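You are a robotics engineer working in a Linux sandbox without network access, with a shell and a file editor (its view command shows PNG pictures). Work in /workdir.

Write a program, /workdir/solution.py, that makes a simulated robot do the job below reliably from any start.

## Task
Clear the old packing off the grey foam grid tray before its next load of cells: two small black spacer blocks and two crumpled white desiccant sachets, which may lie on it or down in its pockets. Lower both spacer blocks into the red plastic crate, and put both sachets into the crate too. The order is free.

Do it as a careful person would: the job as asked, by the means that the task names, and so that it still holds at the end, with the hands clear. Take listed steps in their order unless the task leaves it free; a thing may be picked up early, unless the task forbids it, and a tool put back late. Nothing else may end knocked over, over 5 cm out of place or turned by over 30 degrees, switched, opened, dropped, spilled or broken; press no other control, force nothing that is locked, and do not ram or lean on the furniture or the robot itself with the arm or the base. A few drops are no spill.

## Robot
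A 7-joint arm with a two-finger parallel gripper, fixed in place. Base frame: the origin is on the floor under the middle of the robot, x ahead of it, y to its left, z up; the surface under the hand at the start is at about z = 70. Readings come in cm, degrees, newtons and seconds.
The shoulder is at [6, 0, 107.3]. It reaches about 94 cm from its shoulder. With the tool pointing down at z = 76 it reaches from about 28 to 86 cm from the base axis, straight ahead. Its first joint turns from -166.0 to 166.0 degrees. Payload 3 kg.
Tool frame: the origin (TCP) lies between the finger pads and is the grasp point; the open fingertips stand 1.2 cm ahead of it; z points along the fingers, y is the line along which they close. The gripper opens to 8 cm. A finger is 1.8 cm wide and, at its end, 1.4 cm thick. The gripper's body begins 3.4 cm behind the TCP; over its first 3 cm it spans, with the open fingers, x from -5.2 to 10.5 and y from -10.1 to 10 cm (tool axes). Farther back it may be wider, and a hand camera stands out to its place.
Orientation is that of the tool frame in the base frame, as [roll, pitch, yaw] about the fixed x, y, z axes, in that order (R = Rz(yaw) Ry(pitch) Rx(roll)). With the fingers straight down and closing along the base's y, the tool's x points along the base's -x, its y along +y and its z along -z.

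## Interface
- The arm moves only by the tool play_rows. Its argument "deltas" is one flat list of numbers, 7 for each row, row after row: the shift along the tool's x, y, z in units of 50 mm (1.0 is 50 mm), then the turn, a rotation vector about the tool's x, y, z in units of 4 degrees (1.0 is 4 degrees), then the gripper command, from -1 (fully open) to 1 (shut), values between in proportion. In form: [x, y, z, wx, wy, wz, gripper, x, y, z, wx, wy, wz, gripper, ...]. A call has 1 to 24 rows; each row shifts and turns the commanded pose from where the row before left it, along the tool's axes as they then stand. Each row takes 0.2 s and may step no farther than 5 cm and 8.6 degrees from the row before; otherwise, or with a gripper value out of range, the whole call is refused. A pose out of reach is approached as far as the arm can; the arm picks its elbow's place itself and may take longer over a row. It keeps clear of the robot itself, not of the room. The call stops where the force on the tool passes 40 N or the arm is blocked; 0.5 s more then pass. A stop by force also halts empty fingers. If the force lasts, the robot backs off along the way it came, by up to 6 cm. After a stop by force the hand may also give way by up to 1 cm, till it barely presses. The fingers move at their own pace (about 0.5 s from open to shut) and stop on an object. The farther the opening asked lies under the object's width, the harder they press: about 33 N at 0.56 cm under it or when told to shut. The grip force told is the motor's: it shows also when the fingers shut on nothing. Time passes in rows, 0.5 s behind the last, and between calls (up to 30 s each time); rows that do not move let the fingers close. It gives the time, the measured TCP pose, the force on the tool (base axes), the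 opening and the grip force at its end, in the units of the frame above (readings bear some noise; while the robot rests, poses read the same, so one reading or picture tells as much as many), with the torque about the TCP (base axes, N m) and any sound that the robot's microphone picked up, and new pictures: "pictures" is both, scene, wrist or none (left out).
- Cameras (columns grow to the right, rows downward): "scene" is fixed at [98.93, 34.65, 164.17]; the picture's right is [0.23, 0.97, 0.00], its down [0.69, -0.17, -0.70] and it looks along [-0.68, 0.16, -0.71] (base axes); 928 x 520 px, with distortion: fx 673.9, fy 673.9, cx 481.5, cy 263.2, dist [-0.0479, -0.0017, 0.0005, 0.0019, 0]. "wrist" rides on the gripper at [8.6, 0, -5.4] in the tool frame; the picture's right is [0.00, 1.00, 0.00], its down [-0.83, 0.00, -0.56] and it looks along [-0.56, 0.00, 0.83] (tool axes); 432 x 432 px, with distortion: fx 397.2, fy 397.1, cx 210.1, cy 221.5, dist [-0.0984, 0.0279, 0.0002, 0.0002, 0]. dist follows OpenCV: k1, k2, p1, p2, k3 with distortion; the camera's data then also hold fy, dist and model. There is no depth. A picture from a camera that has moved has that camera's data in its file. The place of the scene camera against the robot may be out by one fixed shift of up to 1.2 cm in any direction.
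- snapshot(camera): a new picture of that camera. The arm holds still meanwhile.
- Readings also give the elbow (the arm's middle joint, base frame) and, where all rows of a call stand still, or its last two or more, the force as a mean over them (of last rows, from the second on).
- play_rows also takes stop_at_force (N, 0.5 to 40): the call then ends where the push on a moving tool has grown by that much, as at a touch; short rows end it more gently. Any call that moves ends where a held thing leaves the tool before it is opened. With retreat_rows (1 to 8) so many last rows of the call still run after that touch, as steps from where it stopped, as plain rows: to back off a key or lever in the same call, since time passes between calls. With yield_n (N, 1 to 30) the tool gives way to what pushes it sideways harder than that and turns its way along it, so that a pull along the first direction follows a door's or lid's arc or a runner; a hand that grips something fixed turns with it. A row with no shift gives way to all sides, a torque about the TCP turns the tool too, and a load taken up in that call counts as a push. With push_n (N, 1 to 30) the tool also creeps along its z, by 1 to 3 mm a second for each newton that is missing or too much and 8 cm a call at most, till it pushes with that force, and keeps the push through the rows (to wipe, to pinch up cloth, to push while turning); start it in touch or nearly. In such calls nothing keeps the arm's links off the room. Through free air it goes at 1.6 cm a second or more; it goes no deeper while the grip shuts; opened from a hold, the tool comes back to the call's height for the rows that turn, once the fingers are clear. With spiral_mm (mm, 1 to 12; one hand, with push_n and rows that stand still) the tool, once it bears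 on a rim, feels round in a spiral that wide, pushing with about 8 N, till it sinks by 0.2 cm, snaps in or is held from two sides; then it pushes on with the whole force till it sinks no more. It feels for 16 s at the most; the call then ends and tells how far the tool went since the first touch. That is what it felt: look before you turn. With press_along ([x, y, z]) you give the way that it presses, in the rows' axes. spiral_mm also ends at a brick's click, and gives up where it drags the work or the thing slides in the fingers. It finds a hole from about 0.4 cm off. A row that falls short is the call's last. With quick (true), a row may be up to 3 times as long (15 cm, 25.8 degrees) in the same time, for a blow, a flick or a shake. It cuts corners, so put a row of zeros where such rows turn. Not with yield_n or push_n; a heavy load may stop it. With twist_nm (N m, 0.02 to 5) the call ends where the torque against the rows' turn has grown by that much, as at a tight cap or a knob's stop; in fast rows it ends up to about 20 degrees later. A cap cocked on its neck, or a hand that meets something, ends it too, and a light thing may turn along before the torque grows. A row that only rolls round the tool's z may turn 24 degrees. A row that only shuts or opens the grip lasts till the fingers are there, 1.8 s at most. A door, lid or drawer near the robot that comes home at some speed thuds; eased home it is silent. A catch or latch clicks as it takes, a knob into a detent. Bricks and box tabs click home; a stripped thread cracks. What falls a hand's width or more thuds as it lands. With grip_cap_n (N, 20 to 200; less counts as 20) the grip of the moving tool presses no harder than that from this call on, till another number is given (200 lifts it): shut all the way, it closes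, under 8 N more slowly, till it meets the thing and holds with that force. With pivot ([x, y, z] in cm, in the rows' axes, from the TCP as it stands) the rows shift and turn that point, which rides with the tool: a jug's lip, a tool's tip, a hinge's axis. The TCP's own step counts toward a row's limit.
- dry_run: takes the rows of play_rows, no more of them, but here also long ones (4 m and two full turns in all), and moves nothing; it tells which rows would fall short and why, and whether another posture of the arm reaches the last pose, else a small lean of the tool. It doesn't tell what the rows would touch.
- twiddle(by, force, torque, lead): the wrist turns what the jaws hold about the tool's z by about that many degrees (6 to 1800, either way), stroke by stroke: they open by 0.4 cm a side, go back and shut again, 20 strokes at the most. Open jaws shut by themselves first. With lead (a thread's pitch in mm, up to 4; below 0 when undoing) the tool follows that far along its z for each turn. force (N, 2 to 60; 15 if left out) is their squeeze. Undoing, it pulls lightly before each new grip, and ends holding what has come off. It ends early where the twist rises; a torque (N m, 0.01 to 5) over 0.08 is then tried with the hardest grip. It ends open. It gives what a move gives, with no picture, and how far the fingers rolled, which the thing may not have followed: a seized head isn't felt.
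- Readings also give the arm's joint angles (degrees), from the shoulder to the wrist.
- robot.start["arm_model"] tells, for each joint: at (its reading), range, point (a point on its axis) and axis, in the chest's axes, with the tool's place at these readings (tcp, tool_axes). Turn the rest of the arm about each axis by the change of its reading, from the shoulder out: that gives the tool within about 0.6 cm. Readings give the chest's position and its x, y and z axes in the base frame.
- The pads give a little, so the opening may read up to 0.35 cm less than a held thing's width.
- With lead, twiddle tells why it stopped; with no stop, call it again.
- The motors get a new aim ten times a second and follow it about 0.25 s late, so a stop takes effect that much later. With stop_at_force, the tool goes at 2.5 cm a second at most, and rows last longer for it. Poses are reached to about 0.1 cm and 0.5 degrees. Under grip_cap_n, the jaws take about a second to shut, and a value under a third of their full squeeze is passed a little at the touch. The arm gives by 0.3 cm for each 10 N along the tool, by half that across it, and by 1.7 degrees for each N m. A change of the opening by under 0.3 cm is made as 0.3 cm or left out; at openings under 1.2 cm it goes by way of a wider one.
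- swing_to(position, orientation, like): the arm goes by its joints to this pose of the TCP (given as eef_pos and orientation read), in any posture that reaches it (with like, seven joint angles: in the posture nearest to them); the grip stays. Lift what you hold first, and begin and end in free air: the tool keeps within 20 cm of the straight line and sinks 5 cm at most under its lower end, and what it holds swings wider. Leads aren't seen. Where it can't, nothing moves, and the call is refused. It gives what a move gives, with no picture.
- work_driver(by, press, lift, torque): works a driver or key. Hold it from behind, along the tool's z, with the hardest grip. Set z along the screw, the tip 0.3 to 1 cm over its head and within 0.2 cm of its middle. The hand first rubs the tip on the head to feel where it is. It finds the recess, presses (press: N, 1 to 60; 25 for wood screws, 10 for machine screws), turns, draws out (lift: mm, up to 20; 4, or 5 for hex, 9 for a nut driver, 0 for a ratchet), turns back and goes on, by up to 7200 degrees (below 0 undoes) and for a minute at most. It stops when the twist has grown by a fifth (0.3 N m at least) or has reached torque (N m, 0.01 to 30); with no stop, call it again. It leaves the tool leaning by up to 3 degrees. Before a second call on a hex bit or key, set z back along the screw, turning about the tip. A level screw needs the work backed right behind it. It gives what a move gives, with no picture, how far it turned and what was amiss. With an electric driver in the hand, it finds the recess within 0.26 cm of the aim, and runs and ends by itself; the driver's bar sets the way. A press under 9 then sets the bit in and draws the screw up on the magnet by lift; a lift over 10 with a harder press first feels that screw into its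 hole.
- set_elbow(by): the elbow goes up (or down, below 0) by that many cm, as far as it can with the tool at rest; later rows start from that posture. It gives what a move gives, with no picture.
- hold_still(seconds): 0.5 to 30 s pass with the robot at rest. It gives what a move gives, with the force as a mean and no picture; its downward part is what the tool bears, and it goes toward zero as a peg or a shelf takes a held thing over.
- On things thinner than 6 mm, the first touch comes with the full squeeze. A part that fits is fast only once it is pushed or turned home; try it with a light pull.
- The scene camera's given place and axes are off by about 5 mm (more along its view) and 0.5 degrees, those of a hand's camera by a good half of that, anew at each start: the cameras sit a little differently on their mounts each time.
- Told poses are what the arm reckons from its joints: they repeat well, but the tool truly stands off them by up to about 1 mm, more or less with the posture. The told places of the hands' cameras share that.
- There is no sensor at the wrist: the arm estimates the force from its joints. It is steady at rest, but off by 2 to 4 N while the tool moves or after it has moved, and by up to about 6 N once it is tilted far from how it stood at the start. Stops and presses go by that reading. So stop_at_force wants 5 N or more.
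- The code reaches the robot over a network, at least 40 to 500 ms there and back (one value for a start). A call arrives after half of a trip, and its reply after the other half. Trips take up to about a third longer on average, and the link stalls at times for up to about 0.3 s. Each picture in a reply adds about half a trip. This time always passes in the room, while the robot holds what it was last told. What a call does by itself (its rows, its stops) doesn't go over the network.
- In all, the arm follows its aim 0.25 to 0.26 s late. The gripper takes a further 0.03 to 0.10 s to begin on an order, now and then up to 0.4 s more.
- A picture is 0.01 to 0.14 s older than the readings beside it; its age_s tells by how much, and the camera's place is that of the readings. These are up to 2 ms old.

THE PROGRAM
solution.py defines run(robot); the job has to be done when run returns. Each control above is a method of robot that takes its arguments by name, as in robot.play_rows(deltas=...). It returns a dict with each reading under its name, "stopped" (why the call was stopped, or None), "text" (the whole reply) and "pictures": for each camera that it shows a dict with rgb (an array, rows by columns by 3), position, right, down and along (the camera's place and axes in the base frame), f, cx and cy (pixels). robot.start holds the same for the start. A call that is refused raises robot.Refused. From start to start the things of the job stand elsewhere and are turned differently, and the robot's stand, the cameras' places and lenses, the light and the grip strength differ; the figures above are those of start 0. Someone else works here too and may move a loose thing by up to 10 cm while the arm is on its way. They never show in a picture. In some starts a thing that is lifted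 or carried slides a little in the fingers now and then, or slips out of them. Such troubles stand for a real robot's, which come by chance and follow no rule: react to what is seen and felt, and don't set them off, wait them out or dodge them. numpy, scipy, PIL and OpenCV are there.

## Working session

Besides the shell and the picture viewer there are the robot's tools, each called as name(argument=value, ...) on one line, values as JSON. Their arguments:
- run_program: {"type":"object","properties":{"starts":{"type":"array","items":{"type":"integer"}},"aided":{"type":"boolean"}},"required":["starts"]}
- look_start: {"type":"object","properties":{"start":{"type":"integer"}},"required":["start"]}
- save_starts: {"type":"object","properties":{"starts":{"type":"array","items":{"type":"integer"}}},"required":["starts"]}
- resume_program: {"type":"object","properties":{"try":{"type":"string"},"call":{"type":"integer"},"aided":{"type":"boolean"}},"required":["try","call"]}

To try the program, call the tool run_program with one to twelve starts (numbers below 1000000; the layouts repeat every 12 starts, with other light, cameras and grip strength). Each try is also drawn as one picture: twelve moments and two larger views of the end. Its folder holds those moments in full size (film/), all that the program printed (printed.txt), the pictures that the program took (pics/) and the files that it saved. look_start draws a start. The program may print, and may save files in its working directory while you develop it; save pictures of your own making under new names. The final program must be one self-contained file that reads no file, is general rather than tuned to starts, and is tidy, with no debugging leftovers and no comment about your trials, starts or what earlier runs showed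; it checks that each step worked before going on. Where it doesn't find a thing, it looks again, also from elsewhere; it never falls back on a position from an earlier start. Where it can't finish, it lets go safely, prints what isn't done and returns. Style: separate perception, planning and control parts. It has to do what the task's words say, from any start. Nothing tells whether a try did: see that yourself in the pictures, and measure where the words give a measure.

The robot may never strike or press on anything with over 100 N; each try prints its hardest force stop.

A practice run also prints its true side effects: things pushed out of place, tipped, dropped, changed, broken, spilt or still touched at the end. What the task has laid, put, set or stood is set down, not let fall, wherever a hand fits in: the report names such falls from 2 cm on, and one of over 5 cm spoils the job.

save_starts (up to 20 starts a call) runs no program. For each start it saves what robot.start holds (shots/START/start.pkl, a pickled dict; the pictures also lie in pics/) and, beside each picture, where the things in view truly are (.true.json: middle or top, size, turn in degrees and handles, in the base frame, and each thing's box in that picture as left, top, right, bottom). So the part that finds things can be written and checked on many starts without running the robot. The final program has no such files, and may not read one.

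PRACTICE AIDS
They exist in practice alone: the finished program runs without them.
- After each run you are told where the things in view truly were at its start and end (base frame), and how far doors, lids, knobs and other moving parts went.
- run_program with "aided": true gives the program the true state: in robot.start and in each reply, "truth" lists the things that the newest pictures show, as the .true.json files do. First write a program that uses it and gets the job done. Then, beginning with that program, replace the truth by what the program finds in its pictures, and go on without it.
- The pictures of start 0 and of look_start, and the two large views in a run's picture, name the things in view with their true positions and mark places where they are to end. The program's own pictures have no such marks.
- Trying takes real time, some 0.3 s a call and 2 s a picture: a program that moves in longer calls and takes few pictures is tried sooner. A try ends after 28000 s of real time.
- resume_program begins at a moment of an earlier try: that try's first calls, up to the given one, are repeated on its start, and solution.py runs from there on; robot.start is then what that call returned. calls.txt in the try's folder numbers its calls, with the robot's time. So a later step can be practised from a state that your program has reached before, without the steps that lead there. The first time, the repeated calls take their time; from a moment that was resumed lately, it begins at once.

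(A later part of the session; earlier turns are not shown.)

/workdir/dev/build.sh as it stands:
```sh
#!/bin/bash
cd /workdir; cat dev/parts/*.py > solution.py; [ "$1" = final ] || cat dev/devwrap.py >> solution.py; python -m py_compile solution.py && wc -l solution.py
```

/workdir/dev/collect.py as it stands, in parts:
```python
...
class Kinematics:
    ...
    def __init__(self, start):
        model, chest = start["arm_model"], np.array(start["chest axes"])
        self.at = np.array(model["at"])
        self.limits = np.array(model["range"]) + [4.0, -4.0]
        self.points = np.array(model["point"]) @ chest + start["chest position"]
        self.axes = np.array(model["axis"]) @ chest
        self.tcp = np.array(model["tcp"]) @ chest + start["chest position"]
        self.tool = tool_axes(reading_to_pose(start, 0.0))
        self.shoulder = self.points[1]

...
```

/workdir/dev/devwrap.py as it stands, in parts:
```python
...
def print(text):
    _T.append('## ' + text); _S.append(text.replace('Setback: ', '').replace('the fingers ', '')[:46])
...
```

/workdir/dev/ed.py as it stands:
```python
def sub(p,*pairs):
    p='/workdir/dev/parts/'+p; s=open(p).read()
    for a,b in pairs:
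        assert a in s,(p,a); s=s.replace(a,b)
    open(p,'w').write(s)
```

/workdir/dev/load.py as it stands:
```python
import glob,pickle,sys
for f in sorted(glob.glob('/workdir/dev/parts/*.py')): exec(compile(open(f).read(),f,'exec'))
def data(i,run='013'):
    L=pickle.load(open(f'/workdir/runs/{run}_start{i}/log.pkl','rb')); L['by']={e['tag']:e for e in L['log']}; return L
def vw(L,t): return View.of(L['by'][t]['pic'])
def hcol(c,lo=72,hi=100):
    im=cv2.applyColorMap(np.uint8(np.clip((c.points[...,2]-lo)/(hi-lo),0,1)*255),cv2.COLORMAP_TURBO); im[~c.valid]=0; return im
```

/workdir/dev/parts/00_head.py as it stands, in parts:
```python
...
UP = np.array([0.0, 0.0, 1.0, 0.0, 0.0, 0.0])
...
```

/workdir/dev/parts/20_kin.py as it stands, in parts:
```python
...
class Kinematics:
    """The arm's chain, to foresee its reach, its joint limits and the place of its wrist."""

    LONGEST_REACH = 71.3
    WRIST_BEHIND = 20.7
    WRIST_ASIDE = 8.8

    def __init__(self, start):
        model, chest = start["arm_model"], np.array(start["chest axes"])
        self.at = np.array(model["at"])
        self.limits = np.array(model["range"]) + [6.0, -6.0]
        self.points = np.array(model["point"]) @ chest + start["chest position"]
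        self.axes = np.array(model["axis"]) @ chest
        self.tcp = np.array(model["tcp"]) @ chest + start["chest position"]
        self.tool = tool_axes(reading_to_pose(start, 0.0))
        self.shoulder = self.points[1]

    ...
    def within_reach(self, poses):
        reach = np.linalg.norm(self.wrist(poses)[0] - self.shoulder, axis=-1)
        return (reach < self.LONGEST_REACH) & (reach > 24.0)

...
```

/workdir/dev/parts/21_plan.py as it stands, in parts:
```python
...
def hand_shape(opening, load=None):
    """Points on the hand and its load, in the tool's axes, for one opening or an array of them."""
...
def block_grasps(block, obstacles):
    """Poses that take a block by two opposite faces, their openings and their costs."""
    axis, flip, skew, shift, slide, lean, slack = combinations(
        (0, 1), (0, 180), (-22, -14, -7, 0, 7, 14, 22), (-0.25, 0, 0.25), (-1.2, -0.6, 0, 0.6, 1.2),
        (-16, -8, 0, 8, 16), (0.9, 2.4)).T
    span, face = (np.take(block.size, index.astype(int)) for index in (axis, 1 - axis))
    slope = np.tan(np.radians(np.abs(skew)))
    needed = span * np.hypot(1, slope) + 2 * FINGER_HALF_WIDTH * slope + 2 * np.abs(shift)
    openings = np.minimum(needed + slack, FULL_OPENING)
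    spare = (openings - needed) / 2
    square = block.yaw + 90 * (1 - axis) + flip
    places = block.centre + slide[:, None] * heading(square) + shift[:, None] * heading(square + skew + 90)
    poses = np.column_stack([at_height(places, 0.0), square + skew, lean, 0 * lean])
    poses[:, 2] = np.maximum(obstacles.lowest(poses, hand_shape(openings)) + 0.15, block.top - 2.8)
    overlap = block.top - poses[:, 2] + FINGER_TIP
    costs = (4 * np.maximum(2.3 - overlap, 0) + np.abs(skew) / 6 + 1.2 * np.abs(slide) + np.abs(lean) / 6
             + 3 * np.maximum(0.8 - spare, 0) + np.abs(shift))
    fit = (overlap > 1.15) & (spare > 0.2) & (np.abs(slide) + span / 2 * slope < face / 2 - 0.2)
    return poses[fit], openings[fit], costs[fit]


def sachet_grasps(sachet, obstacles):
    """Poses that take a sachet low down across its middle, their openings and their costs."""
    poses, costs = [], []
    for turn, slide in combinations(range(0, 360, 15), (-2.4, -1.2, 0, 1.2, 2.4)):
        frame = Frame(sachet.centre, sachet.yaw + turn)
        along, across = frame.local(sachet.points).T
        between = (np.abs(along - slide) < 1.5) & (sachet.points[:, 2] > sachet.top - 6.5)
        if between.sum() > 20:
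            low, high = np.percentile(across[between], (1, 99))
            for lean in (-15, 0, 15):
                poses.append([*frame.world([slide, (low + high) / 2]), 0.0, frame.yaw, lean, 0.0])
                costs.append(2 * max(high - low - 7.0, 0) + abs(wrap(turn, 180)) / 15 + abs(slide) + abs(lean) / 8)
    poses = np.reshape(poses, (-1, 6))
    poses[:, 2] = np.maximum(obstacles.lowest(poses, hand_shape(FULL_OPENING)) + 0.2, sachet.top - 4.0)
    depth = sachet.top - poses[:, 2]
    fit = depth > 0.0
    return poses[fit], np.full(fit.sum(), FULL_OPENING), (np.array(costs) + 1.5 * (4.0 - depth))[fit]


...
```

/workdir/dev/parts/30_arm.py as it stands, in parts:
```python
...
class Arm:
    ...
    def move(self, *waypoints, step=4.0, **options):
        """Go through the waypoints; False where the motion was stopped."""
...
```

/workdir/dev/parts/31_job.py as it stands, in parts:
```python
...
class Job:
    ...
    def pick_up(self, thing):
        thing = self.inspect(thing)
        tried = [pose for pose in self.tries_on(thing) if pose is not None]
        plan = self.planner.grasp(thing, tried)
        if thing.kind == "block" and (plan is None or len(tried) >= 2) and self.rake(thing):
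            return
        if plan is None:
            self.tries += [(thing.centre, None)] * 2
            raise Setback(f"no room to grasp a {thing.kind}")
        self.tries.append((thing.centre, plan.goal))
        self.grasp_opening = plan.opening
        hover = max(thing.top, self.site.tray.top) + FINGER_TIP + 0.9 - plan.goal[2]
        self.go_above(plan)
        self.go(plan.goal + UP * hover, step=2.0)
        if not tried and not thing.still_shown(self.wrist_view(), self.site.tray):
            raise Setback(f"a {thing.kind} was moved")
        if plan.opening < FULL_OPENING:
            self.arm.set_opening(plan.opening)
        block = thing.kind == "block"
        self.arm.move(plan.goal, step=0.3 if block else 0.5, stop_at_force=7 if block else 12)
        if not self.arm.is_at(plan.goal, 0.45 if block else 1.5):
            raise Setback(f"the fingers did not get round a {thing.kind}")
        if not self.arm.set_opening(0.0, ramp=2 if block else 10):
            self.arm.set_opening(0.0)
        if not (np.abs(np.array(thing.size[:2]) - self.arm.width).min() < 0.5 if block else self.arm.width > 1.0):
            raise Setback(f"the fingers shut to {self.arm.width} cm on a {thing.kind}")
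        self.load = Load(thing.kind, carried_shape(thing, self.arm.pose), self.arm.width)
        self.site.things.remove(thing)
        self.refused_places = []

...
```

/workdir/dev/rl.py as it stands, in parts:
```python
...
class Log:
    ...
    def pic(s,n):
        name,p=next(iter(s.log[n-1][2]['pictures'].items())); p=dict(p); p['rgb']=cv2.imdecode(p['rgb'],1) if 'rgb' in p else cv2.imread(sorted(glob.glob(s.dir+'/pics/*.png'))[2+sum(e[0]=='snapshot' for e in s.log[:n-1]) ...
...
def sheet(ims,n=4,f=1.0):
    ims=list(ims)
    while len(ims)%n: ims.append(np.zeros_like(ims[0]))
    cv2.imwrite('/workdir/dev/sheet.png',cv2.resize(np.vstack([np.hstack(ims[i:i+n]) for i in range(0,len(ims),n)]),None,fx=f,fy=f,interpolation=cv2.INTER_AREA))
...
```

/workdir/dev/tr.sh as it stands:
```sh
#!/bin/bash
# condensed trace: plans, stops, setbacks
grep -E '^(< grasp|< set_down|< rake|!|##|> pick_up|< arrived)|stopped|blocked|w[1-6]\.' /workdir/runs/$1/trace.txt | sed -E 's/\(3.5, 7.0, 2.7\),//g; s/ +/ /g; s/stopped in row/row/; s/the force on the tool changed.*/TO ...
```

```bash
cd /workdir; grep -n -A22 'Sachet(\[13' runs/022_start26/trace.txt | tail -42 | cut -c1-200; cat runs/022_start26/printed.txt | cut -c1-400; python - <<'E'
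exec(open('/workdir/dev/rl.py').read())
L=Log('022_start26')
ns=[n+1 for n,e in enumerate(L.log) if e[0]=='snapshot' and 116<n<146]
print(ns)
ims=[]
for n in ns:
    p=L.pic(n)['rgb'][...,::-1]
    if p.shape[1]>500: p=p[88:520,400:832]
    ims.append(np.ascontiguousarray(p))
sheet(ims,4,0.9)
E
```

```text
116-   102 t180.5 n12  [27.45, 44.51, 82.07] [45. -0.] w7.99 F[-2.2, 0.5, -0.4] 
117-   103 t184.9 n19 {'stop_at_force': 7} [27.44, 44.49, 76.64] [44. -0.] w7.99 F[-1.2, -0.3, 0.5] 
118-   104 t186.8 n4  [27.4, 44.49, 76.6] [44.  0.] w6.96 F[-1.4, -0.8, -0.4] 
119-> set_down()
120-< set_down = Plan([ 46.3  66.4  83.5 134.7   0.    0. ],8.0,z 101.1) 
121-   105 t189.3 n7  [27.45, 44.57, 101.09] [44. -0.] w6.96 F[-0.6, -1.6, -1.4] 
122-   106 t193.1 n16  [46.24, 66.44, 101.09] [135.  -0.] w6.96 F[-0.9, -0.6, -1.1] 
123-> crate_has_moved()
124-< crate_has_moved = False 
125-   108 t196.4 n11  [46.19, 66.36, 85.21] [135.   0.] w6.96 F[-2.0, 0.2, -1.5] 
126-   109 t199.4 n12 {'stop_at_force': 6} [46.2, 66.4, 83.32] [135.   0.] w6.99 F[-4.4, -4.5, 12.8] 
127-   110 t202.3 n6  [46.18, 66.38, 83.36] [135.   0.] w7.96 F[-1.3, 0.4, -0.6] 
128-   111 t204.3 n7  [46.12, 66.39, 99.61] [135.   0.] w7.96 F[-1.7, -0.5, -0.9] 
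129-> arrived_in_crate(block,[46.3 66.4])
130-   112 t205.4 n2  [46.18, 66.35, 104.23] [135.   0.] w7.96 F[-0.5, 0.1, -1.5] 
131-   113 t207.1 n0 swing [47.59, 66.29, 114.22] [-180.  -29.] w7.96 F[-0.2, 0.4, -0.1] 
132-   115 t208.3 n2  [47.57, 60.9, 114.07] [-180.  -29.] w7.96 F[-0.6, -0.5, -2.4] 
133:< take_in = None [Block([62.8 49.4],134,(3.5, 7.0, 2.7),81.2,0.66),Block([46.9 65.8],135,(3.5, 7.0, 2.7),81.2,0.66),Sachet([13.  50.3],132,top 87.6),Sachet([41.2 22.1],131,top 85.7)] clutter 1
134-< arrived_in_crate = True 
135:> pick_up(Sachet([13.  50.3],132,top 87.6))
136-   117 t213.2 n1  [47.6, 60.89, 114.11] [180. -29.] w7.96 F[-1.0, -1.9, -1.3] 
137-   118 t215.6 n0 swing [13.6, 52.61, 105.32] [137. -24.] w7.96 F[-0.2, 0.3, -0.9] 
138-   119 t216.4 n1  [13.63, 52.52, 102.71] [137. -25.] w7.96 F[-0.9, -0.6, -1.3] 
139-   121 t217.7 n2  [10.86, 49.45, 102.68] [137. -25.] w7.96 F[-1.3, -0.4, -2.0] 
140-< take_in = None [Sachet([12.9 50.4],124,top 87.6),Block([62.8 49.4],134,(3.5, 7.0, 2.7),81.2,0.66),Block([46.9 65.8],135,(3.5, 7.0, 2.7),81.2,0.66),Sachet([41.2 22.1],131,top 85.7)] clutter 1
141-< grasp = Plan([ 12.8  50.3  83.6 124.2   0.    0. ],8.0,z 104.2) 
142-   123 t220.5 n1  [10.85, 49.53, 104.2] [137. -25.] w7.96 F[-1.3, -0.1, -0.9] 
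143-   124 t221.8 n0 swing [12.82, 50.3, 104.14] [124.  -0.] w7.96 F[-2.0, -0.5, -1.3] 
144-   125 t224.1 n8  [12.81, 50.27, 89.72] [124.  -0.] w7.96 F[-2.1, 0.0, -0.6] 
145-< print_match = 0.77 
146-   127 t227.5 n13 {'stop_at_force': 12} [12.77, 50.34, 83.65] [124.  -0.] w7.96 F[-0.6, 0.0, 0.4] 
147-   128 t231.8 n12  [12.82, 50.33, 83.79] [124.   0.] w3.96 F[-1.7, -0.4, 4.3] 
148-> set_down()
149-< set_down = Plan([ 51.6  55.   87.2 224.7   0.    0. ],8.0,z 104.8) 
150-   129 t234.0 n6  [12.91, 50.31, 104.64] [124.   0.] w3.89 F[-0.1, -0.6, -1.6] 
151-   130 t238.4 n19  [51.62, 54.97, 104.7] [-136.    0.] w3.81 F[-1.9, 0.8, -0.7] 
152-> crate_has_moved()
153-< crate_has_moved = False 
154-   132 t241.3 n10  [51.56, 55.07, 90.72] [-135.   -0.] w2.55 F[-1.8, -0.7, -1.0] 
155-   133 t242.8 n17 {'stop_at_force': 6} [51.64, 55.11, 90.21] [-135.   -0.] w2.41 F[-1.3, -1.3, -0.7] stopped in row 4: the force on the tool changed by as much as was aske
156-   134 t245.2 n6  [51.6, 55.09, 90.23] [-135.   -0.] w7.99 F[-1.6, -1.3, 0.0] 
157-   135 t246.6 n4  [51.61, 55.03, 99.93] [-135.   -0.] w7.99 F[-0.9, 1.0, -2.4] 
1x a block was moved; 1x Done: both spacer blocks and both sachets are 
[120, 122, 126, 131, 138, 140, 144, 146]
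```

View /workdir/dev/sheet.png

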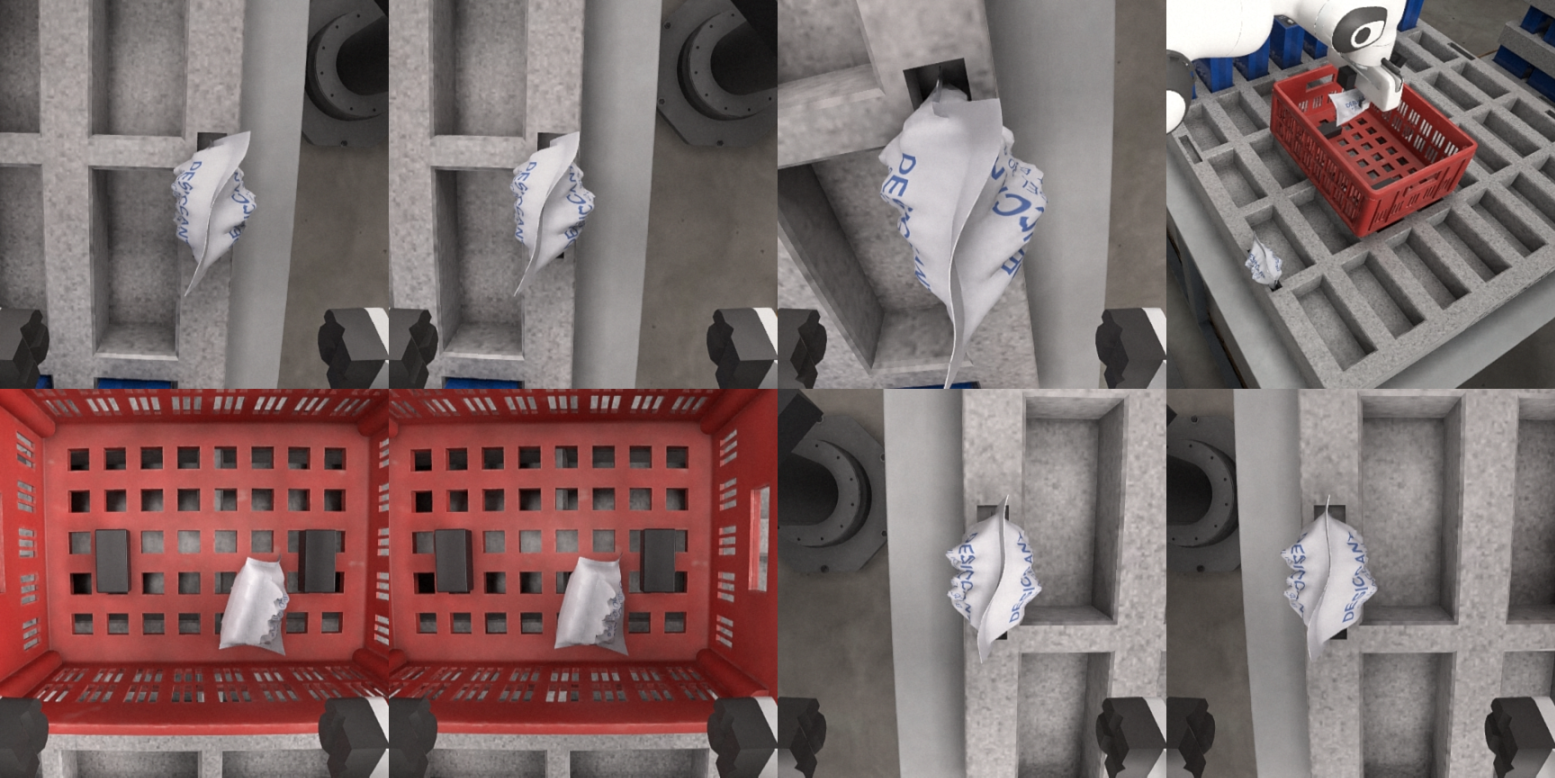

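```bash
cd /workdir; grep -n -E 'passed|limit|40 N|grasp =|calibrate_camera =' runs/022_start23/trace.txt | cut -c1-200; grep -n -B3 -A4 -E 'stopped' runs/022_start23/trace.txt | head -40 | cut -c1-220; for s in 20 21 22 23 24 25 26 27 28 29 30 31; do echo -n "$s "; grep -h 'calibrate_camera =' runs/022_start$s/trace.txt | sed 's/.*top//' | tr '\n' ' '; grep -h "stop_at_force': 7" runs/022_start$s/trace.txt | sed -E 's/.*7\} \[[^,]*,[^,]*, ([0-9.]*)\].*F\[[^,]*,[^,]*, ([-0-9.]*)\](.{0,18}).*/\1 F\2\3;/' | tr '\n' ' '; echo; done
```

```text
18:< calibrate_camera = None [ 0.14 -0.11 -0.17 -0.37  0.23 -0.16] top 79.94
52:< grasp = Plan([ 41.  -31.7  76.6   0.    0.    0. ],8.0,z 104.1) 
81:< grasp = Plan([ 40.5  10.   76.6 180.    0.    0. ],8.0,z 104.1) 
86:   78 t134.7 n18 {'stop_at_force': 7} [40.56, 9.88, 76.67] [180.   0.] w7.95 F[-0.5, 0.4, 1.2] stopped in row 18: the force on the tool passed its limit at 40 N (the
110:< grasp = Plan([ 34.1 -18.6  81.6 -85.    0.    0. ],8.0,z 104.1) 
127:< grasp = Plan([ 34.2 -15.7  81.7 -91.5 -15.    0. ],8.0,z 104.1) 
155:< grasp = Plan([ 33.9  23.7  83.3 104.6   0.    0. ],8.0,z 104.1) 
83-   75 t127.2 n0 swing [40.56, 9.94, 104.18] [-180.   -0.] w7.95 F[0.0, 0.4, 0.1] 
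84-   76 t130.2 n12  [40.56, 10.09, 81.95] [-180.    0.] w7.95 F[0.5, -0.1, 0.0] 
85-< still_shown = True 
86:   78 t134.7 n18 {'stop_at_force': 7} [40.56, 9.88, 76.67] [180.   0.] w7.95 F[-0.5, 0.4, 1.2] stopped in row 18: the force on the tool passed its limit at 40 N (the
87-   79 t136.6 n4  [40.56, 9.88, 76.67] [180.   0.] w6.95 F[-2.1, 0.2, 0.1] 
88-> set_down()
89-< set_down = Plan([ 63.7  -7.2  83.6 180.    0.    0. ],8.0,z 101.2) 
90-   80 t139.2 n7  [40.56, 9.91, 101.18] [180.   0.] w6.95 F[-1.2, 1.0, -2.0] 
--
112-   99 t173.3 n0 swing [34.09, -18.55, 104.13] [-85.  -0.] w7.95 F[0.0, -0.3, -0.1] 
113-   100 t175.7 n9  [34.12, -18.57, 87.66] [-85.  -0.] w7.95 F[1.4, 0.5, -0.4] 
114-< print_match = 0.59 
115:   102 t179.1 n13 {'stop_at_force': 12} [34.09, -18.54, 81.87] [-85.   0.] w7.95 F[1.3, 1.8, 1.2] stopped in row 13: the force on the tool changed by as much as was ask
116-   103 t184.0 n12  [34.2, -19.06, 82.37] [-85.   0.] w0.0 F[-3.6, -13.9, 8.9] 
117-! pick_up: the fingers shut to 0.0 cm on a sachet
118-## Setback: the fingers shut to 0.0 cm on a sachet
119-   104 t185.2 n3  [34.09, -18.52, 88.59] [-85.   0.] w0.0 F[1.2, 0.7, -0.8] 
--
166-> crate_has_moved()
167-< crate_has_moved = False 
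168-   144 t258.9 n10  [68.68, 10.68, 90.14] [90. -0.] w4.03 F[0.2, -0.3, 0.2] 
169:   145 t262.3 n17 {'stop_at_force': 6} [68.78, 10.68, 86.54] [90. -0.] w4.03 F[-1.5, 1.5, 2.0] stopped in row 14: the force on the tool changed by as much as was ask
170-   146 t264.4 n6  [68.77, 10.68, 86.56] [90. -0.] w8.0 F[0.6, 1.8, -1.5] 
171-   147 t266.2 n6  [68.75, 10.63, 99.96] [90. -0.] w8.0 F[-1.2, 0.0, -1.4] 
172-> arrived_in_crate(sachet,[68.8 10.7])
173-   148 t267.2 n2  [68.82, 10.63, 104.12] [90. -0.] w8.0 F[0.4, -1.4, -1.0] 
20  80.08 76.68 F1.1 ; 79.0 F2.0 ; 76.71 F1.7 ; 
21  80.05 76.69 F0.5 ; 76.7 F1.9 ; 
22  79.99 76.58 F-1.1 ; 76.62 F0.2 ; 76.6 F3.9 ; 
23  79.94 76.74 F0.1 ; 76.67 F1.2 stopped in row 18; 
24  80.02 76.66 F0.8 ; 76.64 F0.1 ; 
25  80.01 76.67 F0.0 ; 76.65 F-1.7 ; 
26  79.97 76.59 F-0.4 ; 78.98 F-0.9 ; 76.64 F0.5 ; 
27  80.04 76.69 F0.8 ; 76.65 F3.5 ; 
28  80.00 76.63 F0.9 ; 76.6 F-0.1 ; 76.62 F-0.5 ; 
29  79.96 76.66 F1.4 ; 76.61 F3.1 ; 
30  80.07 76.71 F0.6 ; 76.7 F2.7 ; 
31  79.95 76.54 F-0.2 ; 76.61 F1.1 ; 
```

```bash
cd /workdir; python - <<'E'
exec(open('dev/ed.py').read())
sub('21_plan.py',
("hand_shape(openings)) + 0.15, block.top - 2.8)","hand_shape(openings)) + 0.3, block.top - 2.8)"),
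("fit = (overlap > 1.15)","fit = (overlap > 1.0)"),
("+ abs(slide) + abs(lean) / 8)","+ 0.8 * slide ** 2 + abs(lean) / 8)"),
("for lean in (-15, 0, 15):","for lean in (-16, -8, 0, 8, 16):"))
sub('20_kin.py',
("np.array(model[\"range\"]) + [6.0, -6.0]","np.array(model[\"range\"]) + [4.0, -4.0]"),
("(reach > 24.0)","(reach > self.SHORTEST_REACH)"),
("    LONGEST_REACH = 71.3\n","    SHORTEST_REACH = 22.5\n    LONGEST_REACH = 71.3\n"))
sub('31_job.py',
("""        self.arm.move(plan.goal, step=0.3 if block else 0.5, stop_at_force=7 if block else 12)
""","""        if self.arm.move(plan.goal + UP * 0.7, step=0.3 if block else 0.5, stop_at_force=7 if block else 12):
            self.arm.move(plan.goal, step=0.1 if block else 0.2, stop_at_force=7 if block else 12)
"""))
E
python dev/t10.py "(0,1,2,3)" "range(12)"
```

```text
0 b z76.9 az0>[-6.8 -6.8]z83.8 t180 l0| b z76.9 az-180>[-5.3  3.4]z84.1 t-0 l-9| s z81.9 az-90>[-6.5 -4.6]z88.0 t270 l0| s z83.3 az90>[ 2.  -6.9]z90.1 t-90 l24| 0.5
1 b z76.9 az0>[ 6.8 -6.8]z83.8 t0 l0| b z76.9 az-180>[-6.8  6.8]z83.8 t0 l0| s z81.9 az-90>[ -1.8 -11.6]z85.3 t-0 l0| s z83.3 az90>[ 1.8 11.8]z86.7 t0 l0| 0.6
2 b z76.9 az0>[ -1.8 -11.8]z83.8 t-90 l0| b z76.9 az-180>[-6.8  6.8]z83.8 t-0 l0| s z81.9 az-90>[-1.8 -2.8]z85.3 t0 l0| s z83.3 az90>[-0.9  9.7]z87.3 t0 l6| 0.5
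3 b z76.9 az0>[-6.8 -6.8]z83.8 t180 l0| b z76.9 az-180>[-6.8  5.7]z83.8 t-0 l0| s z81.9 az-90>[-6.5 -1.1]z86.9 t270 l0| s z83.3 az90>[ 2.2 -6.8]z88.0 t-90 l18| 0.6
4 b z76.9 az0>[ -1.8 -11.8]z83.8 t-90 l0| b z76.9 az-180>[-6.8  6.8]z83.8 t0 l0| s z81.9 az-90>[-1.8 -2.8]z85.3 t-0 l0| s z83.3 az90>[2.2 6.9]z87.5 t90 l-12| 0.5
5 b z76.9 az0>[ 6.8 -6.8]z83.8 t0 l0| b z76.9 az-180>[-6.8  6.8]z83.8 t0 l0| s z81.9 az-90>[ -1.9 -11.5]z85.1 t0 l0| s z83.3 az90>[ 1.9 11.5]z86.7 t0 l0| 0.6
6 b z76.9 az0>[ 6.8 -6.8]z83.8 t-0 l0| b z76.9 az-180>[-6.8  6.8]z83.8 t0 l0| s z81.9 az-90>[ -1.8 -11.1]z85.6 t0 l0| s z83.3 az90>[ 1.8 11.8]z86.7 t0 l0| 0.6
7 b z76.9 az0>[-6.8  6.8]z83.8 t180 l0| b z76.9 az-180>[-6.8 -6.8]z83.8 t0 l0| s z81.9 az-90>[-6.6 -0. ]z86.3 t270 l0| s z83.3 az90>[ 1.1 -6.9]z88.1 t-90 l18| 0.5
8 b z76.9 az0>[ 6.8 -6.8]z83.8 t-0 l0| b z76.9 az-180>[-6.8  6.8]z83.8 t0 l0| s z81.9 az-90>[ -1.9 -11.5]z85.3 t0 l0| s z83.3 az90>[ 1.8 11.8]z86.5 t0 l0| 0.6
9 b z76.9 az0>[-6.8 -6.8]z83.8 t180 l0| b z76.9 az-180>[-6.8  4.6]z83.8 t0 l0| s z81.9 az-90>[-6.5 -1.1]z87.2 t270 l0| s z83.3 az90>[ 1.1 -6.9]z88.1 t-90 l18| 0.5
10 b z76.9 az0>[  1.8 -11.8]z83.8 t-90 l0| b z76.9 az-180>[-6.8  6.8]z83.8 t-0 l0| s z81.9 az-90>[5.6 6.8]z85.3 t90 l0| s z83.3 az90>[-6.7 -6.9]z86.5 t90 l0| 0.6
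11 b z76.9 az0>[ 6.8 -6.9]z83.8 t0 l0| b z76.9 az-180>[-6.8  6.9]z83.8 t0 l0| s z81.9 az-90>[ -1.8 -11.6]z85.3 t-0 l0| s z83.3 az90>[ 1.8 11.5]z86.5 t0 l0| 0.6
```

```bash
cd /workdir; dev/build.sh
```

```text
1507 solution.py
```

run_program(starts=[32,33,34,35,36,37,38,39,40,41,42,43])

```text
start 32: the program ran to its end; ended at 248 s after 137 calls; force stops 0; side effects: none; picture: runs/023_start32/film.png
truly, at the start (base frame, cm): spacer block middle [22.5, 36.7, 75.7], turned 45.0 degrees; reject crate top [50.9, 50.9, 81.3], turned 135.0 degrees; spacer block middle [52.0, 7.2, 75.7], turned 45.0 degrees; desiccant sachet middle [36.2, 13.8, 82.2], turned 45.0 degrees; desiccant sachet middle [7.9, 41.8, 82.9], turned 45.0 degrees
truly, at the end (base frame, cm): spacer block middle [51.0, 41.1, 82.6], turned 45.0 degrees; reject crate top [50.9, 51.0, 81.3], turned 135.0 degrees; spacer block middle [51.1, 60.6, 82.6], turned 45.0 degrees; desiccant sachet middle [41.0, 58.2, 85.6], turned 50.0 degrees; desiccant sachet middle [60.5, 51.4, 86.3], turned -30.0 degrees; reject crate middle [50.9, 51.0, 88.6], turned 135.0 degrees; foam grid tray middle [53.4, 67.5, 75.0], turned 45.0 degrees
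1x Done: both spacer blocks and both sachets are

start 33: the program ran to its end; ended at 286 s after 139 calls; force stops 0; side effects: none; picture: runs/023_start33/film.png
truly, at the start (base frame, cm): spacer block middle [24.2, 55.5, 75.7], turned 45.0 degrees; reject crate top [52.6, 69.8, 81.3], turned 135.0 degrees; spacer block middle [53.6, 26.0, 75.7], turned 45.0 degrees; desiccant sachet middle [37.8, 32.7, 82.2], turned 45.0 degrees; desiccant sachet middle [9.5, 60.7, 82.9], turned 45.0 degrees
truly, at the end (base frame, cm): spacer block middle [52.6, 60.3, 82.6], turned 45.0 degrees; reject crate top [52.5, 69.8, 81.3], turned 135.0 degrees; spacer block middle [44.5, 68.4, 82.6], turned 45.0 degrees; desiccant sachet middle [48.9, 64.8, 85.7], turned -56.0 degrees; desiccant sachet middle [61.5, 68.9, 86.3], turned 147.0 degrees; reject crate middle [52.5, 69.8, 88.6], turned 135.0 degrees
1x Done: both spacer blocks and both sachets are

start 34: the program ran to its end; ended at 257 s after 137 calls; force stops 0; side effects: none; picture: runs/023_start34/film.png
truly, at the start (base frame, cm): spacer block middle [29.6, 36.0, 75.7], turned 45.0 degrees; reject crate top [58.0, 50.2, 81.3], turned 135.0 degrees; spacer block middle [59.1, 6.5, 75.7], turned 45.0 degrees; desiccant sachet middle [43.3, 13.1, 82.2], turned 45.0 degrees; desiccant sachet middle [15.0, 41.1, 82.9], turned 45.0 degrees
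truly, at the end (base frame, cm): spacer block middle [57.8, 39.8, 82.6], turned 45.0 degrees; reject crate top [57.9, 50.3, 81.3], turned 135.0 degrees; spacer block middle [48.5, 57.0, 82.6], turned 135.0 degrees; desiccant sachet middle [67.4, 43.2, 85.6], turned 33.0 degrees; desiccant sachet middle [62.3, 55.5, 86.3], turned 120.0 degrees; reject crate middle [57.9, 50.3, 88.6], turned 135.0 degrees; foam grid tray middle [60.4, 66.8, 75.0], turned 45.0 degrees
1x Done: both spacer blocks and both sachets are

start 35: the program ran to its end; ended at 331 s after 155 calls; force stops 0; side effects: none; picture: runs/023_start35/film.png
truly, at the start (base frame, cm): spacer block middle [40.6, 10.0, 75.7], turned 0.0 degrees; reject crate top [70.7, 0.0, 81.3], turned 90.0 degrees; spacer block middle [40.6, -31.7, 75.7], turned 0.0 degrees; desiccant sachet middle [34.1, -15.8, 82.2], turned 0.0 degrees; desiccant sachet middle [33.8, 24.0, 82.9], turned 0.0 degrees
truly, at the end (base frame, cm): spacer block middle [63.8, 6.6, 82.6], turned 0.0 degrees; reject crate top [70.7, 0.1, 81.3], turned 90.0 degrees; spacer block middle [76.0, -9.0, 82.6], turned 0.0 degrees; desiccant sachet middle [63.5, -7.3, 85.6], turned 98.0 degrees; desiccant sachet middle [72.5, 10.7, 86.3], turned 5.0 degrees; reject crate middle [70.7, 0.1, 88.6], turned 90.0 degrees
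2x a block slipped out of the fingers; 1x Done: both spacer blocks and both sachets are

start 36: the program ran to its end; ended at 331 s after 164 calls; force stops 0; side effects: none; picture: runs/023_start36/film.png
truly, at the start (base frame, cm): spacer block middle [19.0, 60.7, 75.7], turned 45.0 degrees; reject crate top [47.4, 74.9, 81.3], turned 135.0 degrees; spacer block middle [48.5, 31.2, 75.7], turned 45.0 degrees; desiccant sachet middle [32.7, 37.9, 82.2], turned 45.0 degrees; desiccant sachet middle [4.4, 65.9, 82.9], turned 45.0 degrees
truly, at the end (base frame, cm): spacer block middle [47.2, 65.3, 82.6], turned -135.0 degrees; reject crate top [47.3, 75.0, 81.3], turned 135.0 degrees; spacer block middle [41.2, 73.7, 82.6], turned -135.0 degrees; desiccant sachet middle [44.9, 67.9, 88.3], turned -57.0 degrees; desiccant sachet middle [43.2, 80.1, 86.3], turned -172.0 degrees; reject crate middle [47.3, 75.0, 88.6], turned 135.0 degrees; foam grid tray middle [49.8, 91.6, 75.0], turned 45.0 degrees
2x a block was moved; 1x Done: both spacer blocks and both sachets are

start 37: the program ran to its end; ended at 272 s after 153 calls; force stops 0; side effects: none; picture: runs/023_start37/film.png
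truly, at the start (base frame, cm): spacer block middle [26.8, 33.8, 75.7], turned 45.0 degrees; reject crate top [55.2, 48.1, 81.3], turned 135.0 degrees; spacer block middle [56.3, 4.4, 75.7], turned 45.0 degrees; desiccant sachet middle [40.4, 11.0, 82.2], turned 45.0 degrees; desiccant sachet middle [12.1, 39.0, 82.9], turned 45.0 degrees
truly, at the end (base frame, cm): spacer block middle [45.7, 48.0, 82.6], turned 45.0 degrees; reject crate top [55.1, 48.1, 81.3], turned 135.0 degrees; spacer block middle [65.1, 48.0, 82.6], turned 44.0 degrees; desiccant sachet middle [47.9, 57.9, 85.6], turned 42.0 degrees; desiccant sachet middle [55.6, 37.7, 86.3], turned 148.0 degrees; reject crate middle [55.1, 48.1, 88.6], turned 135.0 degrees
1x a block is not where it was seen; 1x Done: both spacer blocks and both sachets are

start 38: the program ran to its end; ended at 282 s after 146 calls; force stops 0; side effects: none; picture: runs/023_start38/film.png
truly, at the start (base frame, cm): spacer block middle [27.3, 45.4, 75.7], turned 45.0 degrees; reject crate top [55.7, 59.6, 81.3], turned 135.0 degrees; spacer block middle [56.8, 15.9, 75.7], turned 45.0 degrees; desiccant sachet middle [40.9, 22.5, 82.2], turned 45.0 degrees; desiccant sachet middle [12.6, 50.5, 82.9], turned 45.0 degrees
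truly, at the end (base frame, cm): spacer block middle [62.8, 49.9, 82.6], turned -45.0 degrees; reject crate top [55.6, 59.7, 81.3], turned 135.0 degrees; spacer block middle [46.1, 66.6, 82.6], turned 135.0 degrees; desiccant sachet middle [65.0, 58.8, 85.6], turned -47.0 degrees; desiccant sachet middle [50.7, 54.1, 86.3], turned 144.0 degrees; reject crate middle [55.6, 59.7, 88.6], turned 135.0 degrees
1x a block was moved; 1x Done: both spacer blocks and both sachets are

start 39: the program ran to its end; ended at 297 s after 166 calls; force stops 0; side effects: none; picture: runs/023_start39/film.png
truly, at the start (base frame, cm): spacer block middle [21.3, 56.6, 75.7], turned 45.0 degrees; reject crate top [49.7, 70.8, 81.3], turned 135.0 degrees; spacer block middle [50.7, 27.1, 75.7], turned 45.0 degrees; desiccant sachet middle [34.9, 33.8, 82.2], turned 45.0 degrees; desiccant sachet middle [6.6, 61.8, 82.9], turned 45.0 degrees
truly, at the end (base frame, cm): spacer block middle [50.1, 61.7, 82.6], turned -135.0 degrees; reject crate top [49.6, 70.9, 81.3], turned 135.0 degrees; spacer block middle [40.8, 70.1, 82.6], turned 45.0 degrees; desiccant sachet middle [45.1, 66.3, 85.7], turned -59.0 degrees; desiccant sachet middle [57.3, 68.6, 86.3], turned -31.0 degrees; reject crate middle [49.6, 70.9, 88.6], turned 135.0 degrees
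1x a block was moved; 1x Done: both spacer blocks and both sachets are

start 40: the program ran to its end; ended at 429 s after 188 calls; force stops 1, the hardest at 40 N; side effects: none; picture: runs/023_start40/film.png
truly, at the start (base frame, cm): spacer block middle [22.5, 50.1, 75.7], turned 45.0 degrees; reject crate top [50.9, 64.3, 81.3], turned 135.0 degrees; spacer block middle [52.0, 20.6, 75.7], turned 45.0 degrees; desiccant sachet middle [36.2, 27.3, 82.2], turned 45.0 degrees; desiccant sachet middle [7.9, 55.3, 82.9], turned 45.0 degrees
truly, at the end (base frame, cm): spacer block middle [58.9, 57.7, 82.6], turned 135.0 degrees; spacer block middle [41.2, 64.1, 82.6], turned 45.0 degrees; desiccant sachet middle [44.0, 71.2, 85.6], turned 31.0 degrees; desiccant sachet middle [48.5, 61.8, 86.2], turned 140.0 degrees; reject crate middle [50.8, 64.5, 88.6], turned 135.0 degrees
1x a block was moved; 1x no room to grasp a block; 1x Done: both spacer blocks and both sachets are

start 41: the program ran to its end; ended at 281 s after 135 calls; force stops 0; side effects: none; picture: runs/023_start41/film.png
truly, at the start (base frame, cm): spacer block middle [20.6, 41.8, 75.7], turned 45.0 degrees; reject crate top [49.0, 56.1, 81.3], turned 135.0 degrees; spacer block middle [50.1, 12.3, 75.7], turned 45.0 degrees; desiccant sachet middle [34.3, 19.0, 82.2], turned 45.0 degrees; desiccant sachet middle [6.0, 47.0, 82.9], turned 45.0 degrees
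truly, at the end (base frame, cm): spacer block middle [20.6, 41.8, 75.7], turned 45.0 degrees; reject crate top [48.9, 56.2, 81.3], turned 135.0 degrees; spacer block middle [52.8, 41.3, 83.0], turned 57.0 degrees; desiccant sachet middle [42.3, 65.6, 85.6], turned -132.0 degrees; desiccant sachet middle [44.4, 51.7, 86.3], turned 152.0 degrees; reject crate middle [48.9, 56.2, 88.6], turned 135.0 degrees; battery cell middle [-8.9, 71.4, 84.7], turned 45.0 degrees; battery cell middle [-0.1, 80.2, 84.7], turned 45.0 degrees; foam grid tray middle [51.4, 72.7, 75.0], turned 45.0 degrees
4x no room to grasp a block; 1x a block slipped out of the fingers; 1x Not done: 1 block(s) not seen in the crate.

start 42: the program ran to its end; ended at 266 s after 137 calls; force stops 0; side effects: none; picture: runs/023_start42/film.png
truly, at the start (base frame, cm): spacer block middle [20.6, 34.8, 75.7], turned 45.0 degrees; reject crate top [49.0, 49.0, 81.3], turned 135.0 degrees; spacer block middle [50.1, 5.3, 75.7], turned 45.0 degrees; desiccant sachet middle [34.3, 11.9, 82.2], turned 45.0 degrees; desiccant sachet middle [6.0, 39.9, 82.9], turned 45.0 degrees
truly, at the end (base frame, cm): spacer block middle [49.0, 39.1, 82.6], turned 45.0 degrees; reject crate top [48.9, 49.1, 81.3], turned 135.0 degrees; spacer block middle [49.2, 58.5, 82.6], turned 44.0 degrees; desiccant sachet middle [58.5, 42.2, 85.6], turned 40.0 degrees; desiccant sachet middle [39.9, 55.5, 86.3], turned 52.0 degrees; reject crate middle [48.9, 49.1, 88.6], turned 135.0 degrees; foam grid tray middle [51.5, 65.6, 75.0], turned 45.0 degrees
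1x Done: both spacer blocks and both sachets are

start 43: the program ran to its end; ended at 310 s after 166 calls; force stops 0; side effects: none; picture: runs/023_start43/film.png
truly, at the start (base frame, cm): spacer block middle [36.7, 43.7, 75.7], turned 45.0 degrees; reject crate top [65.1, 58.0, 81.3], turned 135.0 degrees; spacer block middle [66.2, 14.2, 75.7], turned 45.0 degrees; desiccant sachet middle [50.3, 20.9, 82.2], turned 45.0 degrees; desiccant sachet middle [22.0, 48.9, 82.9], turned 45.0 degrees
truly, at the end (base frame, cm): spacer block middle [64.8, 48.1, 82.6], turned -135.0 degrees; reject crate top [64.9, 58.1, 81.3], turned 135.0 degrees; spacer block middle [55.1, 58.0, 82.6], turned -136.0 degrees; desiccant sachet middle [59.9, 53.1, 85.6], turned 137.0 degrees; desiccant sachet middle [62.1, 64.6, 86.3], turned -33.0 degrees; reject crate middle [64.9, 58.1, 88.6], turned 135.0 degrees; foam grid tray middle [67.5, 74.6, 75.0], turned 45.0 degrees
1x did not get round a block; 1x Done: both spacer blocks and both sachets are
```

```bash
cd /workdir; grep -E '^(<|>|!|##)' runs/023_start41/trace.txt | sed -E 's/\(3.5, 7.0, 2.7\),//g; s/ +/ /g' | cut -c1-190 | head -60
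```

```text
< take_in = None [Block([20.5 41.5],44,74.1,0.83),Sachet([34.1 18.4],142,top 85.2)] clutter 0
> calibrate_camera(.,[30. 32. 80.])
< calibrate_camera = None [ 0.17 0.34 -0.1 -0.2 -0.02 -0.24] top 79.97
> measure_crate([.,.])
< measure_crate = None [49.2 55.9] 44.8
< take_in = None [Block([20.6 41.9],45,74.3,0.84),Sachet([34.3 18.9],137,top 85.8)] clutter 0
> search()
< take_in = None [Block([50.1 12.4],45,74.3,0.82),Sachet([34.5 18.5],124,top 85.5),Block([20.6 41.9],45,74.3,0.84)] clutter 0
< search = True 
> search()
< take_in = None [Block([20.6 41.9],45,74.3,0.82),Sachet([ 6.6 46.6],124,top 86.8),Block([50.1 12.4],45,74.3,0.82),Sachet([34.5 18.5],124,top 85.5)] clutter 2
< search = True 
> pick_up(Block([20.6 41.9],45,74.3,0.82))
< take_in = None [Block([20.6 41.8],45,74.3,0.79),Sachet([ 6.6 46.6],124,top 86.8),Block([50.1 12.4],45,74.3,0.82),Sachet([34.5 18.5],124,top 85.5)] clutter 2
< grasp = None 
> rake(Block([20.6 41.8],45,74.3,0.79))
< rake = [None,None] 
< rake = False 
! pick_up: no room to grasp a block
## Setback: no room to grasp a block
> pick_up(Block([50.1 12.4],45,74.3,0.82))
< take_in = None [Block([50. 12.3],45,74.3,0.72),Block([20.6 41.8],45,74.3,0.79),Sachet([ 6.6 46.6],124,top 86.8),Sachet([34.5 18.5],124,top 85.5)] clutter 2
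< grasp = Plan([50. 12.3 76.8 45. 0. 0. ],8.0,z 104.2) 
< still_shown = True 
> set_down()
< set_down = Plan([49.2 65.6 83.7 44.8 0. 0. ],8.0,z 101.3) 
> arrived_in_crate(block,[55.4 46.9])
< take_in = None [Block([52.7 41.3],44,(2.7, 7.0, 3.5),81.2,0.58),Block([20.6 41.8],45,74.3,0.79),Sachet([ 6.6 46.6],124,top 86.8),Sachet([34.5 18.5],124,top 85.5)] clutter 2
< arrived_in_crate = True 
! set_down: a block slipped out of the fingers
## Setback: a block slipped out of the fingers
> pick_up(Sachet([34.5 18.5],124,top 85.5))
< take_in = None [Sachet([34.3 18.7],129,top 85.9),Block([52.7 41.3],44,(2.7, 7.0, 3.5),81.2,0.58),Block([20.6 41.8],45,74.3,0.79),Sachet([ 6.6 46.6],124,top 86.8)] clutter 2
< grasp = Plan([ 34.5 18.8 81.9 -50.9 0. 0. ],8.0,z 104.2) 
< print_match = 0.76 
> set_down()
< set_down = Plan([ 58.8 48.8 83.5 -45.2 0. 0. ],8.0,z 101.1) 
< set_down = Plan([ 42.1 65.6 87.7 134.8 0. 0. ],8.0,z 105.3) 
> crate_has_moved()
< crate_has_moved = False 
> arrived_in_crate(sachet,[42.1 65.6])
< take_in = None [Sachet([42.3 65.8],137,top 88.7),Block([52.7 41.3],44,(2.7, 7.0, 3.5),81.2,0.58),Block([20.6 41.8],45,74.3,0.79),Sachet([ 6.6 46.6],124,top 86.8)] clutter 2
< arrived_in_crate = True 
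> pick_up(Sachet([ 6.6 46.6],124,top 86.8))
< take_in = None [Sachet([ 6.2 46.8],124,top 87.2),Sachet([42.3 65.8],137,top 88.7),Block([52.7 41.3],44,(2.7, 7.0, 3.5),81.2,0.58),Block([20.6 41.8],45,74.3,0.79)] clutter 1
< grasp = Plan([ 6.2 46.7 83.2 123.8 0. 0. ],8.0,z 109.9) 
< print_match = 0.82 
> set_down()
< set_down = Plan([58.9 55.8 83.5 44.8 0. 0. ],8.0,z 104.9) 
< set_down = Plan([ 44.1 52.4 86.9 224.8 0. 0. ],8.0,z 104.9) 
> crate_has_moved()
< crate_has_moved = False 
> arrived_in_crate(sachet,[44.1 52.4])
< take_in = None [Block([52.7 41.2],44,(2.7, 7.0, 3.5),81.2,0.82),Sachet([42.1 65.8],132,top 89.2),Sachet([44.4 52. ],53,top 90.8),Block([20.6 41.8],45,74.3,0.79)] clutter 1
< arrived_in_crate = True 
> pick_up(Block([20.6 41.8],45,74.3,0.79))
< take_in = None [Block([20.5 41.9],45,74.3,0.74),Block([52.7 41.2],44,(2.7, 7.0, 3.5),81.2,0.82),Sachet([42.1 65.8],132,top 89.2),Sachet([44.4 52. ],53,top 90.8)] clutter 1
< grasp = None 
> rake(Block([20.5 41.9],45,74.3,0.74))
< rake = [None,None] 
```

```bash
cd /workdir; dev/tr.sh 023_start40; grep -B4 -A4 'limit' runs/023_start40/trace.txt | cut -c1-200;  echo; dev/tr.sh 023_start43 | head -24
```

```text
> pick_up(Block([22.6 50.2],45,74.4,0.80))
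< grasp = Plan([ 22.7 50.2 76.9 224.5 0. 0. ],8.0,z 104.3) 
! pick_up: a block was moved
## Setback: a block was moved
> pick_up(Block([22.7 50.2],44,74.4,0.59))
< grasp = None 
< rake = [None,None] 
< rake = False 
! pick_up: no room to grasp a block
## Setback: no room to grasp a block
> pick_up(Block([52.1 20.7],45,74.4,0.77))
< grasp = Plan([ 52. 20.6 76.9 225.8 0. 0. ],8.0,z 104.3) 
 67 t141.0 n4 [52.09, 20.56, 76.87] [-134. -0.] w6.96 
< set_down = Plan([ 41.4 64.1 83.8 225.3 0. 0. ],8.0,z 101.4) 
< arrived_in_crate = True 
> pick_up(Sachet([ 8.4 55. ],127,top 87.0))
< grasp = Plan([ 8.1 55.6 83.6 130.7 0. 0. ],8.0,z 104.3) 
 92 t199.3 n12 [8.05, 55.55, 83.83] [131. -0.] w3.92 
< set_down = Plan([ 58.2 54.5 83.6 -44.7 0. 0. ],8.0,z 101.2) 
< set_down = Plan([ 48.6 61.6 89.8 225.3 0. 0. ],8.0,z 107.4) 
< arrived_in_crate = True 
> pick_up(Sachet([36.4 26.9],133,top 85.7))
< grasp = Plan([ 36.1 27. 81.7 -34.8 0. 0. ],8.0,z 104.3) 
 117 t260.0 n12 [36.16, 27.03, 81.93] [-35. -0.] w4.72 
< set_down = Plan([ 59.1 57.5 83.7 -44.7 -9. 0. ],8.0,z 101.3) 
< set_down = Plan([ 44.8 70.4 86.4 -44.7 -24. 0. ],8.0,z 103.5) 
 118 t262.7 n6 [36.07, 27.13, 103.22] [-35. 0.] w4.52 
 122 t273.8 n17 {6} [44.82, 70.38, 86.81] [-45. -24.] w4.52 row 13: TOUCH
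< arrived_in_crate = True 
> pick_up(Block([19.4 54.2],44,74.4,0.57))
< grasp = None 
< rake = [Plan([ 17.6 56. 78.3 135. -3. 0. ],0.0,z 104.3),[ 2.8 -2.8 0. 0. 0. 0. ]] 
 141 t319.7 n18 {5} [17.64, 56.0, 78.34] [135. -3.] w0.0 row 11: TOUCH
 143 t323.3 n3 [18.43, 55.24, 78.34] [135. -3.] w0.0 row 3: the force on the tool passed its limit at 40 N (the 
< rake = True 
> pick_up(Block([19.5 54.2],45,74.4,0.80))
< grasp = None 
< rake = [Plan([ 17.7 56.1 78.3 135. -3. 0. ],0.0,z 104.3),[ 2.8 -2.8 0. 0. 0. 0. ]] 
 157 t352.4 n18 {5} [17.69, 56.1, 78.36] [135. -3.] w0.0 row 10: TOUCH
< rake = True 
> pick_up(Block([19.7 54.2],45,74.4,0.80))
< grasp = Plan([ 22.2 51.6 76.9 225. 0. 0. ],8.0,z 104.3) 
 174 t393.0 n4 [22.22, 51.62, 76.88] [-135. 0.] w6.96 
< set_down = Plan([ 59.1 57.5 84. -44.7 -9. 0. ],8.0,z 101.5) 
 181 t417.5 n11 {6} [59.07, 57.52, 83.93] [-45. -9.] w6.96 row 11: TOUCH
< arrived_in_crate = True 
## Done: both spacer blocks and both sachets are in the crate.
   139 t313.7 n11  [17.58, 56.11, 82.38] [135.  -3.] w0.0 F[0.9, 0.7, 4.9] 
   140 t316.5 n9 {'stop_at_force': 7} [17.62, 56.05, 78.95] [135.  -3.] w0.0 F[-1.9, -1.9, 0.3] 
   141 t319.7 n18 {'stop_at_force': 5} [17.64, 56.0, 78.34] [135.  -3.] w0.0 F[0.7, 0.8, 4.1] stopped in row 11: the force on the tool changed by as much as was ask
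   142 t321.8 n5  [17.63, 56.03, 78.26] [135.  -3.] w0.0 F[-1.5, -2.5, 6.3] 
   143 t323.3 n3  [18.43, 55.24, 78.34] [135.  -3.] w0.0 F[0.5, -1.6, -0.1] stopped in row 3: the force on the tool passed its limit at 40 N (the 
   144 t324.7 n2  [18.37, 55.21, 83.25] [135.  -3.] w0.0 F[1.5, 1.7, 0.7] 
   145 t326.6 n3  [18.39, 55.23, 83.24] [135.  -3.] w8.0 F[1.7, 1.3, 0.6] 
< rake = True 
> pick_up(Block([19.5 54.2],45,(3.5, 7.0, 2.7),74.4,0.80))

> pick_up(Block([66.2 14.3],45,74.3,0.71))
< grasp = Plan([66.2 14.3 76.8 45. 0. 0. ],8.0,z 104.2) 
 50 t80.9 n4 [66.25, 14.29, 76.87] [45. -0.] w6.97 
< set_down = Plan([ 55.2 57.8 83.8 224.6 0. 0. ],8.0,z 101.4) 
< arrived_in_crate = True 
> pick_up(Block([36.7 43.7],46,74.3,0.68))
< grasp = Plan([ 37.1 44.2 76.8 225. 0. 0. ],8.0,z 104.2) 
 74 t129.1 n16 {7} [37.13, 44.15, 78.32] [-135. 0.] w7.96 row 15: TOUCH
! pick_up: the fingers did not get round a block
## Setback: the fingers did not get round a block
> pick_up(Block([36.6 43.7],45,74.3,0.79))
< grasp = None 
< rake = [Plan([ 41.5 39.3 78.4 -44.9 -18. 0. ],0.0,z 104.2),[-1.7 1.7 0. 0. 0. 0. ]] 
 87 t156.7 n19 {5} [41.38, 39.27, 78.39] [-45. -18.] w0.0 row 12: TOUCH
< rake = True 
> pick_up(Block([39.1 41.7],44,74.3,0.76))
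< grasp = Plan([37.5 43.5 76.8 43.8 0. 0. ],8.0,z 104.2) 
 103 t187.6 n4 [37.53, 43.47, 76.73] [44. -0.] w6.97 
< set_down = Plan([ 64.8 48. 83.6 224.6 0. 0. ],8.0,z 101.2) 
< arrived_in_crate = True 
> pick_up(Sachet([50.3 20.6],142,top 85.7))
< grasp = Plan([ 50.8 20.5 82. 132.8 0. 0. ],8.0,z 104.2) 
 129 t239.7 n12 [50.77, 20.45, 82.14] [133. -0.] w4.56 
< set_down = Plan([ 60.7 53.6 88.1 224.6 0. 0. ],8.0,z 105.7) 
```

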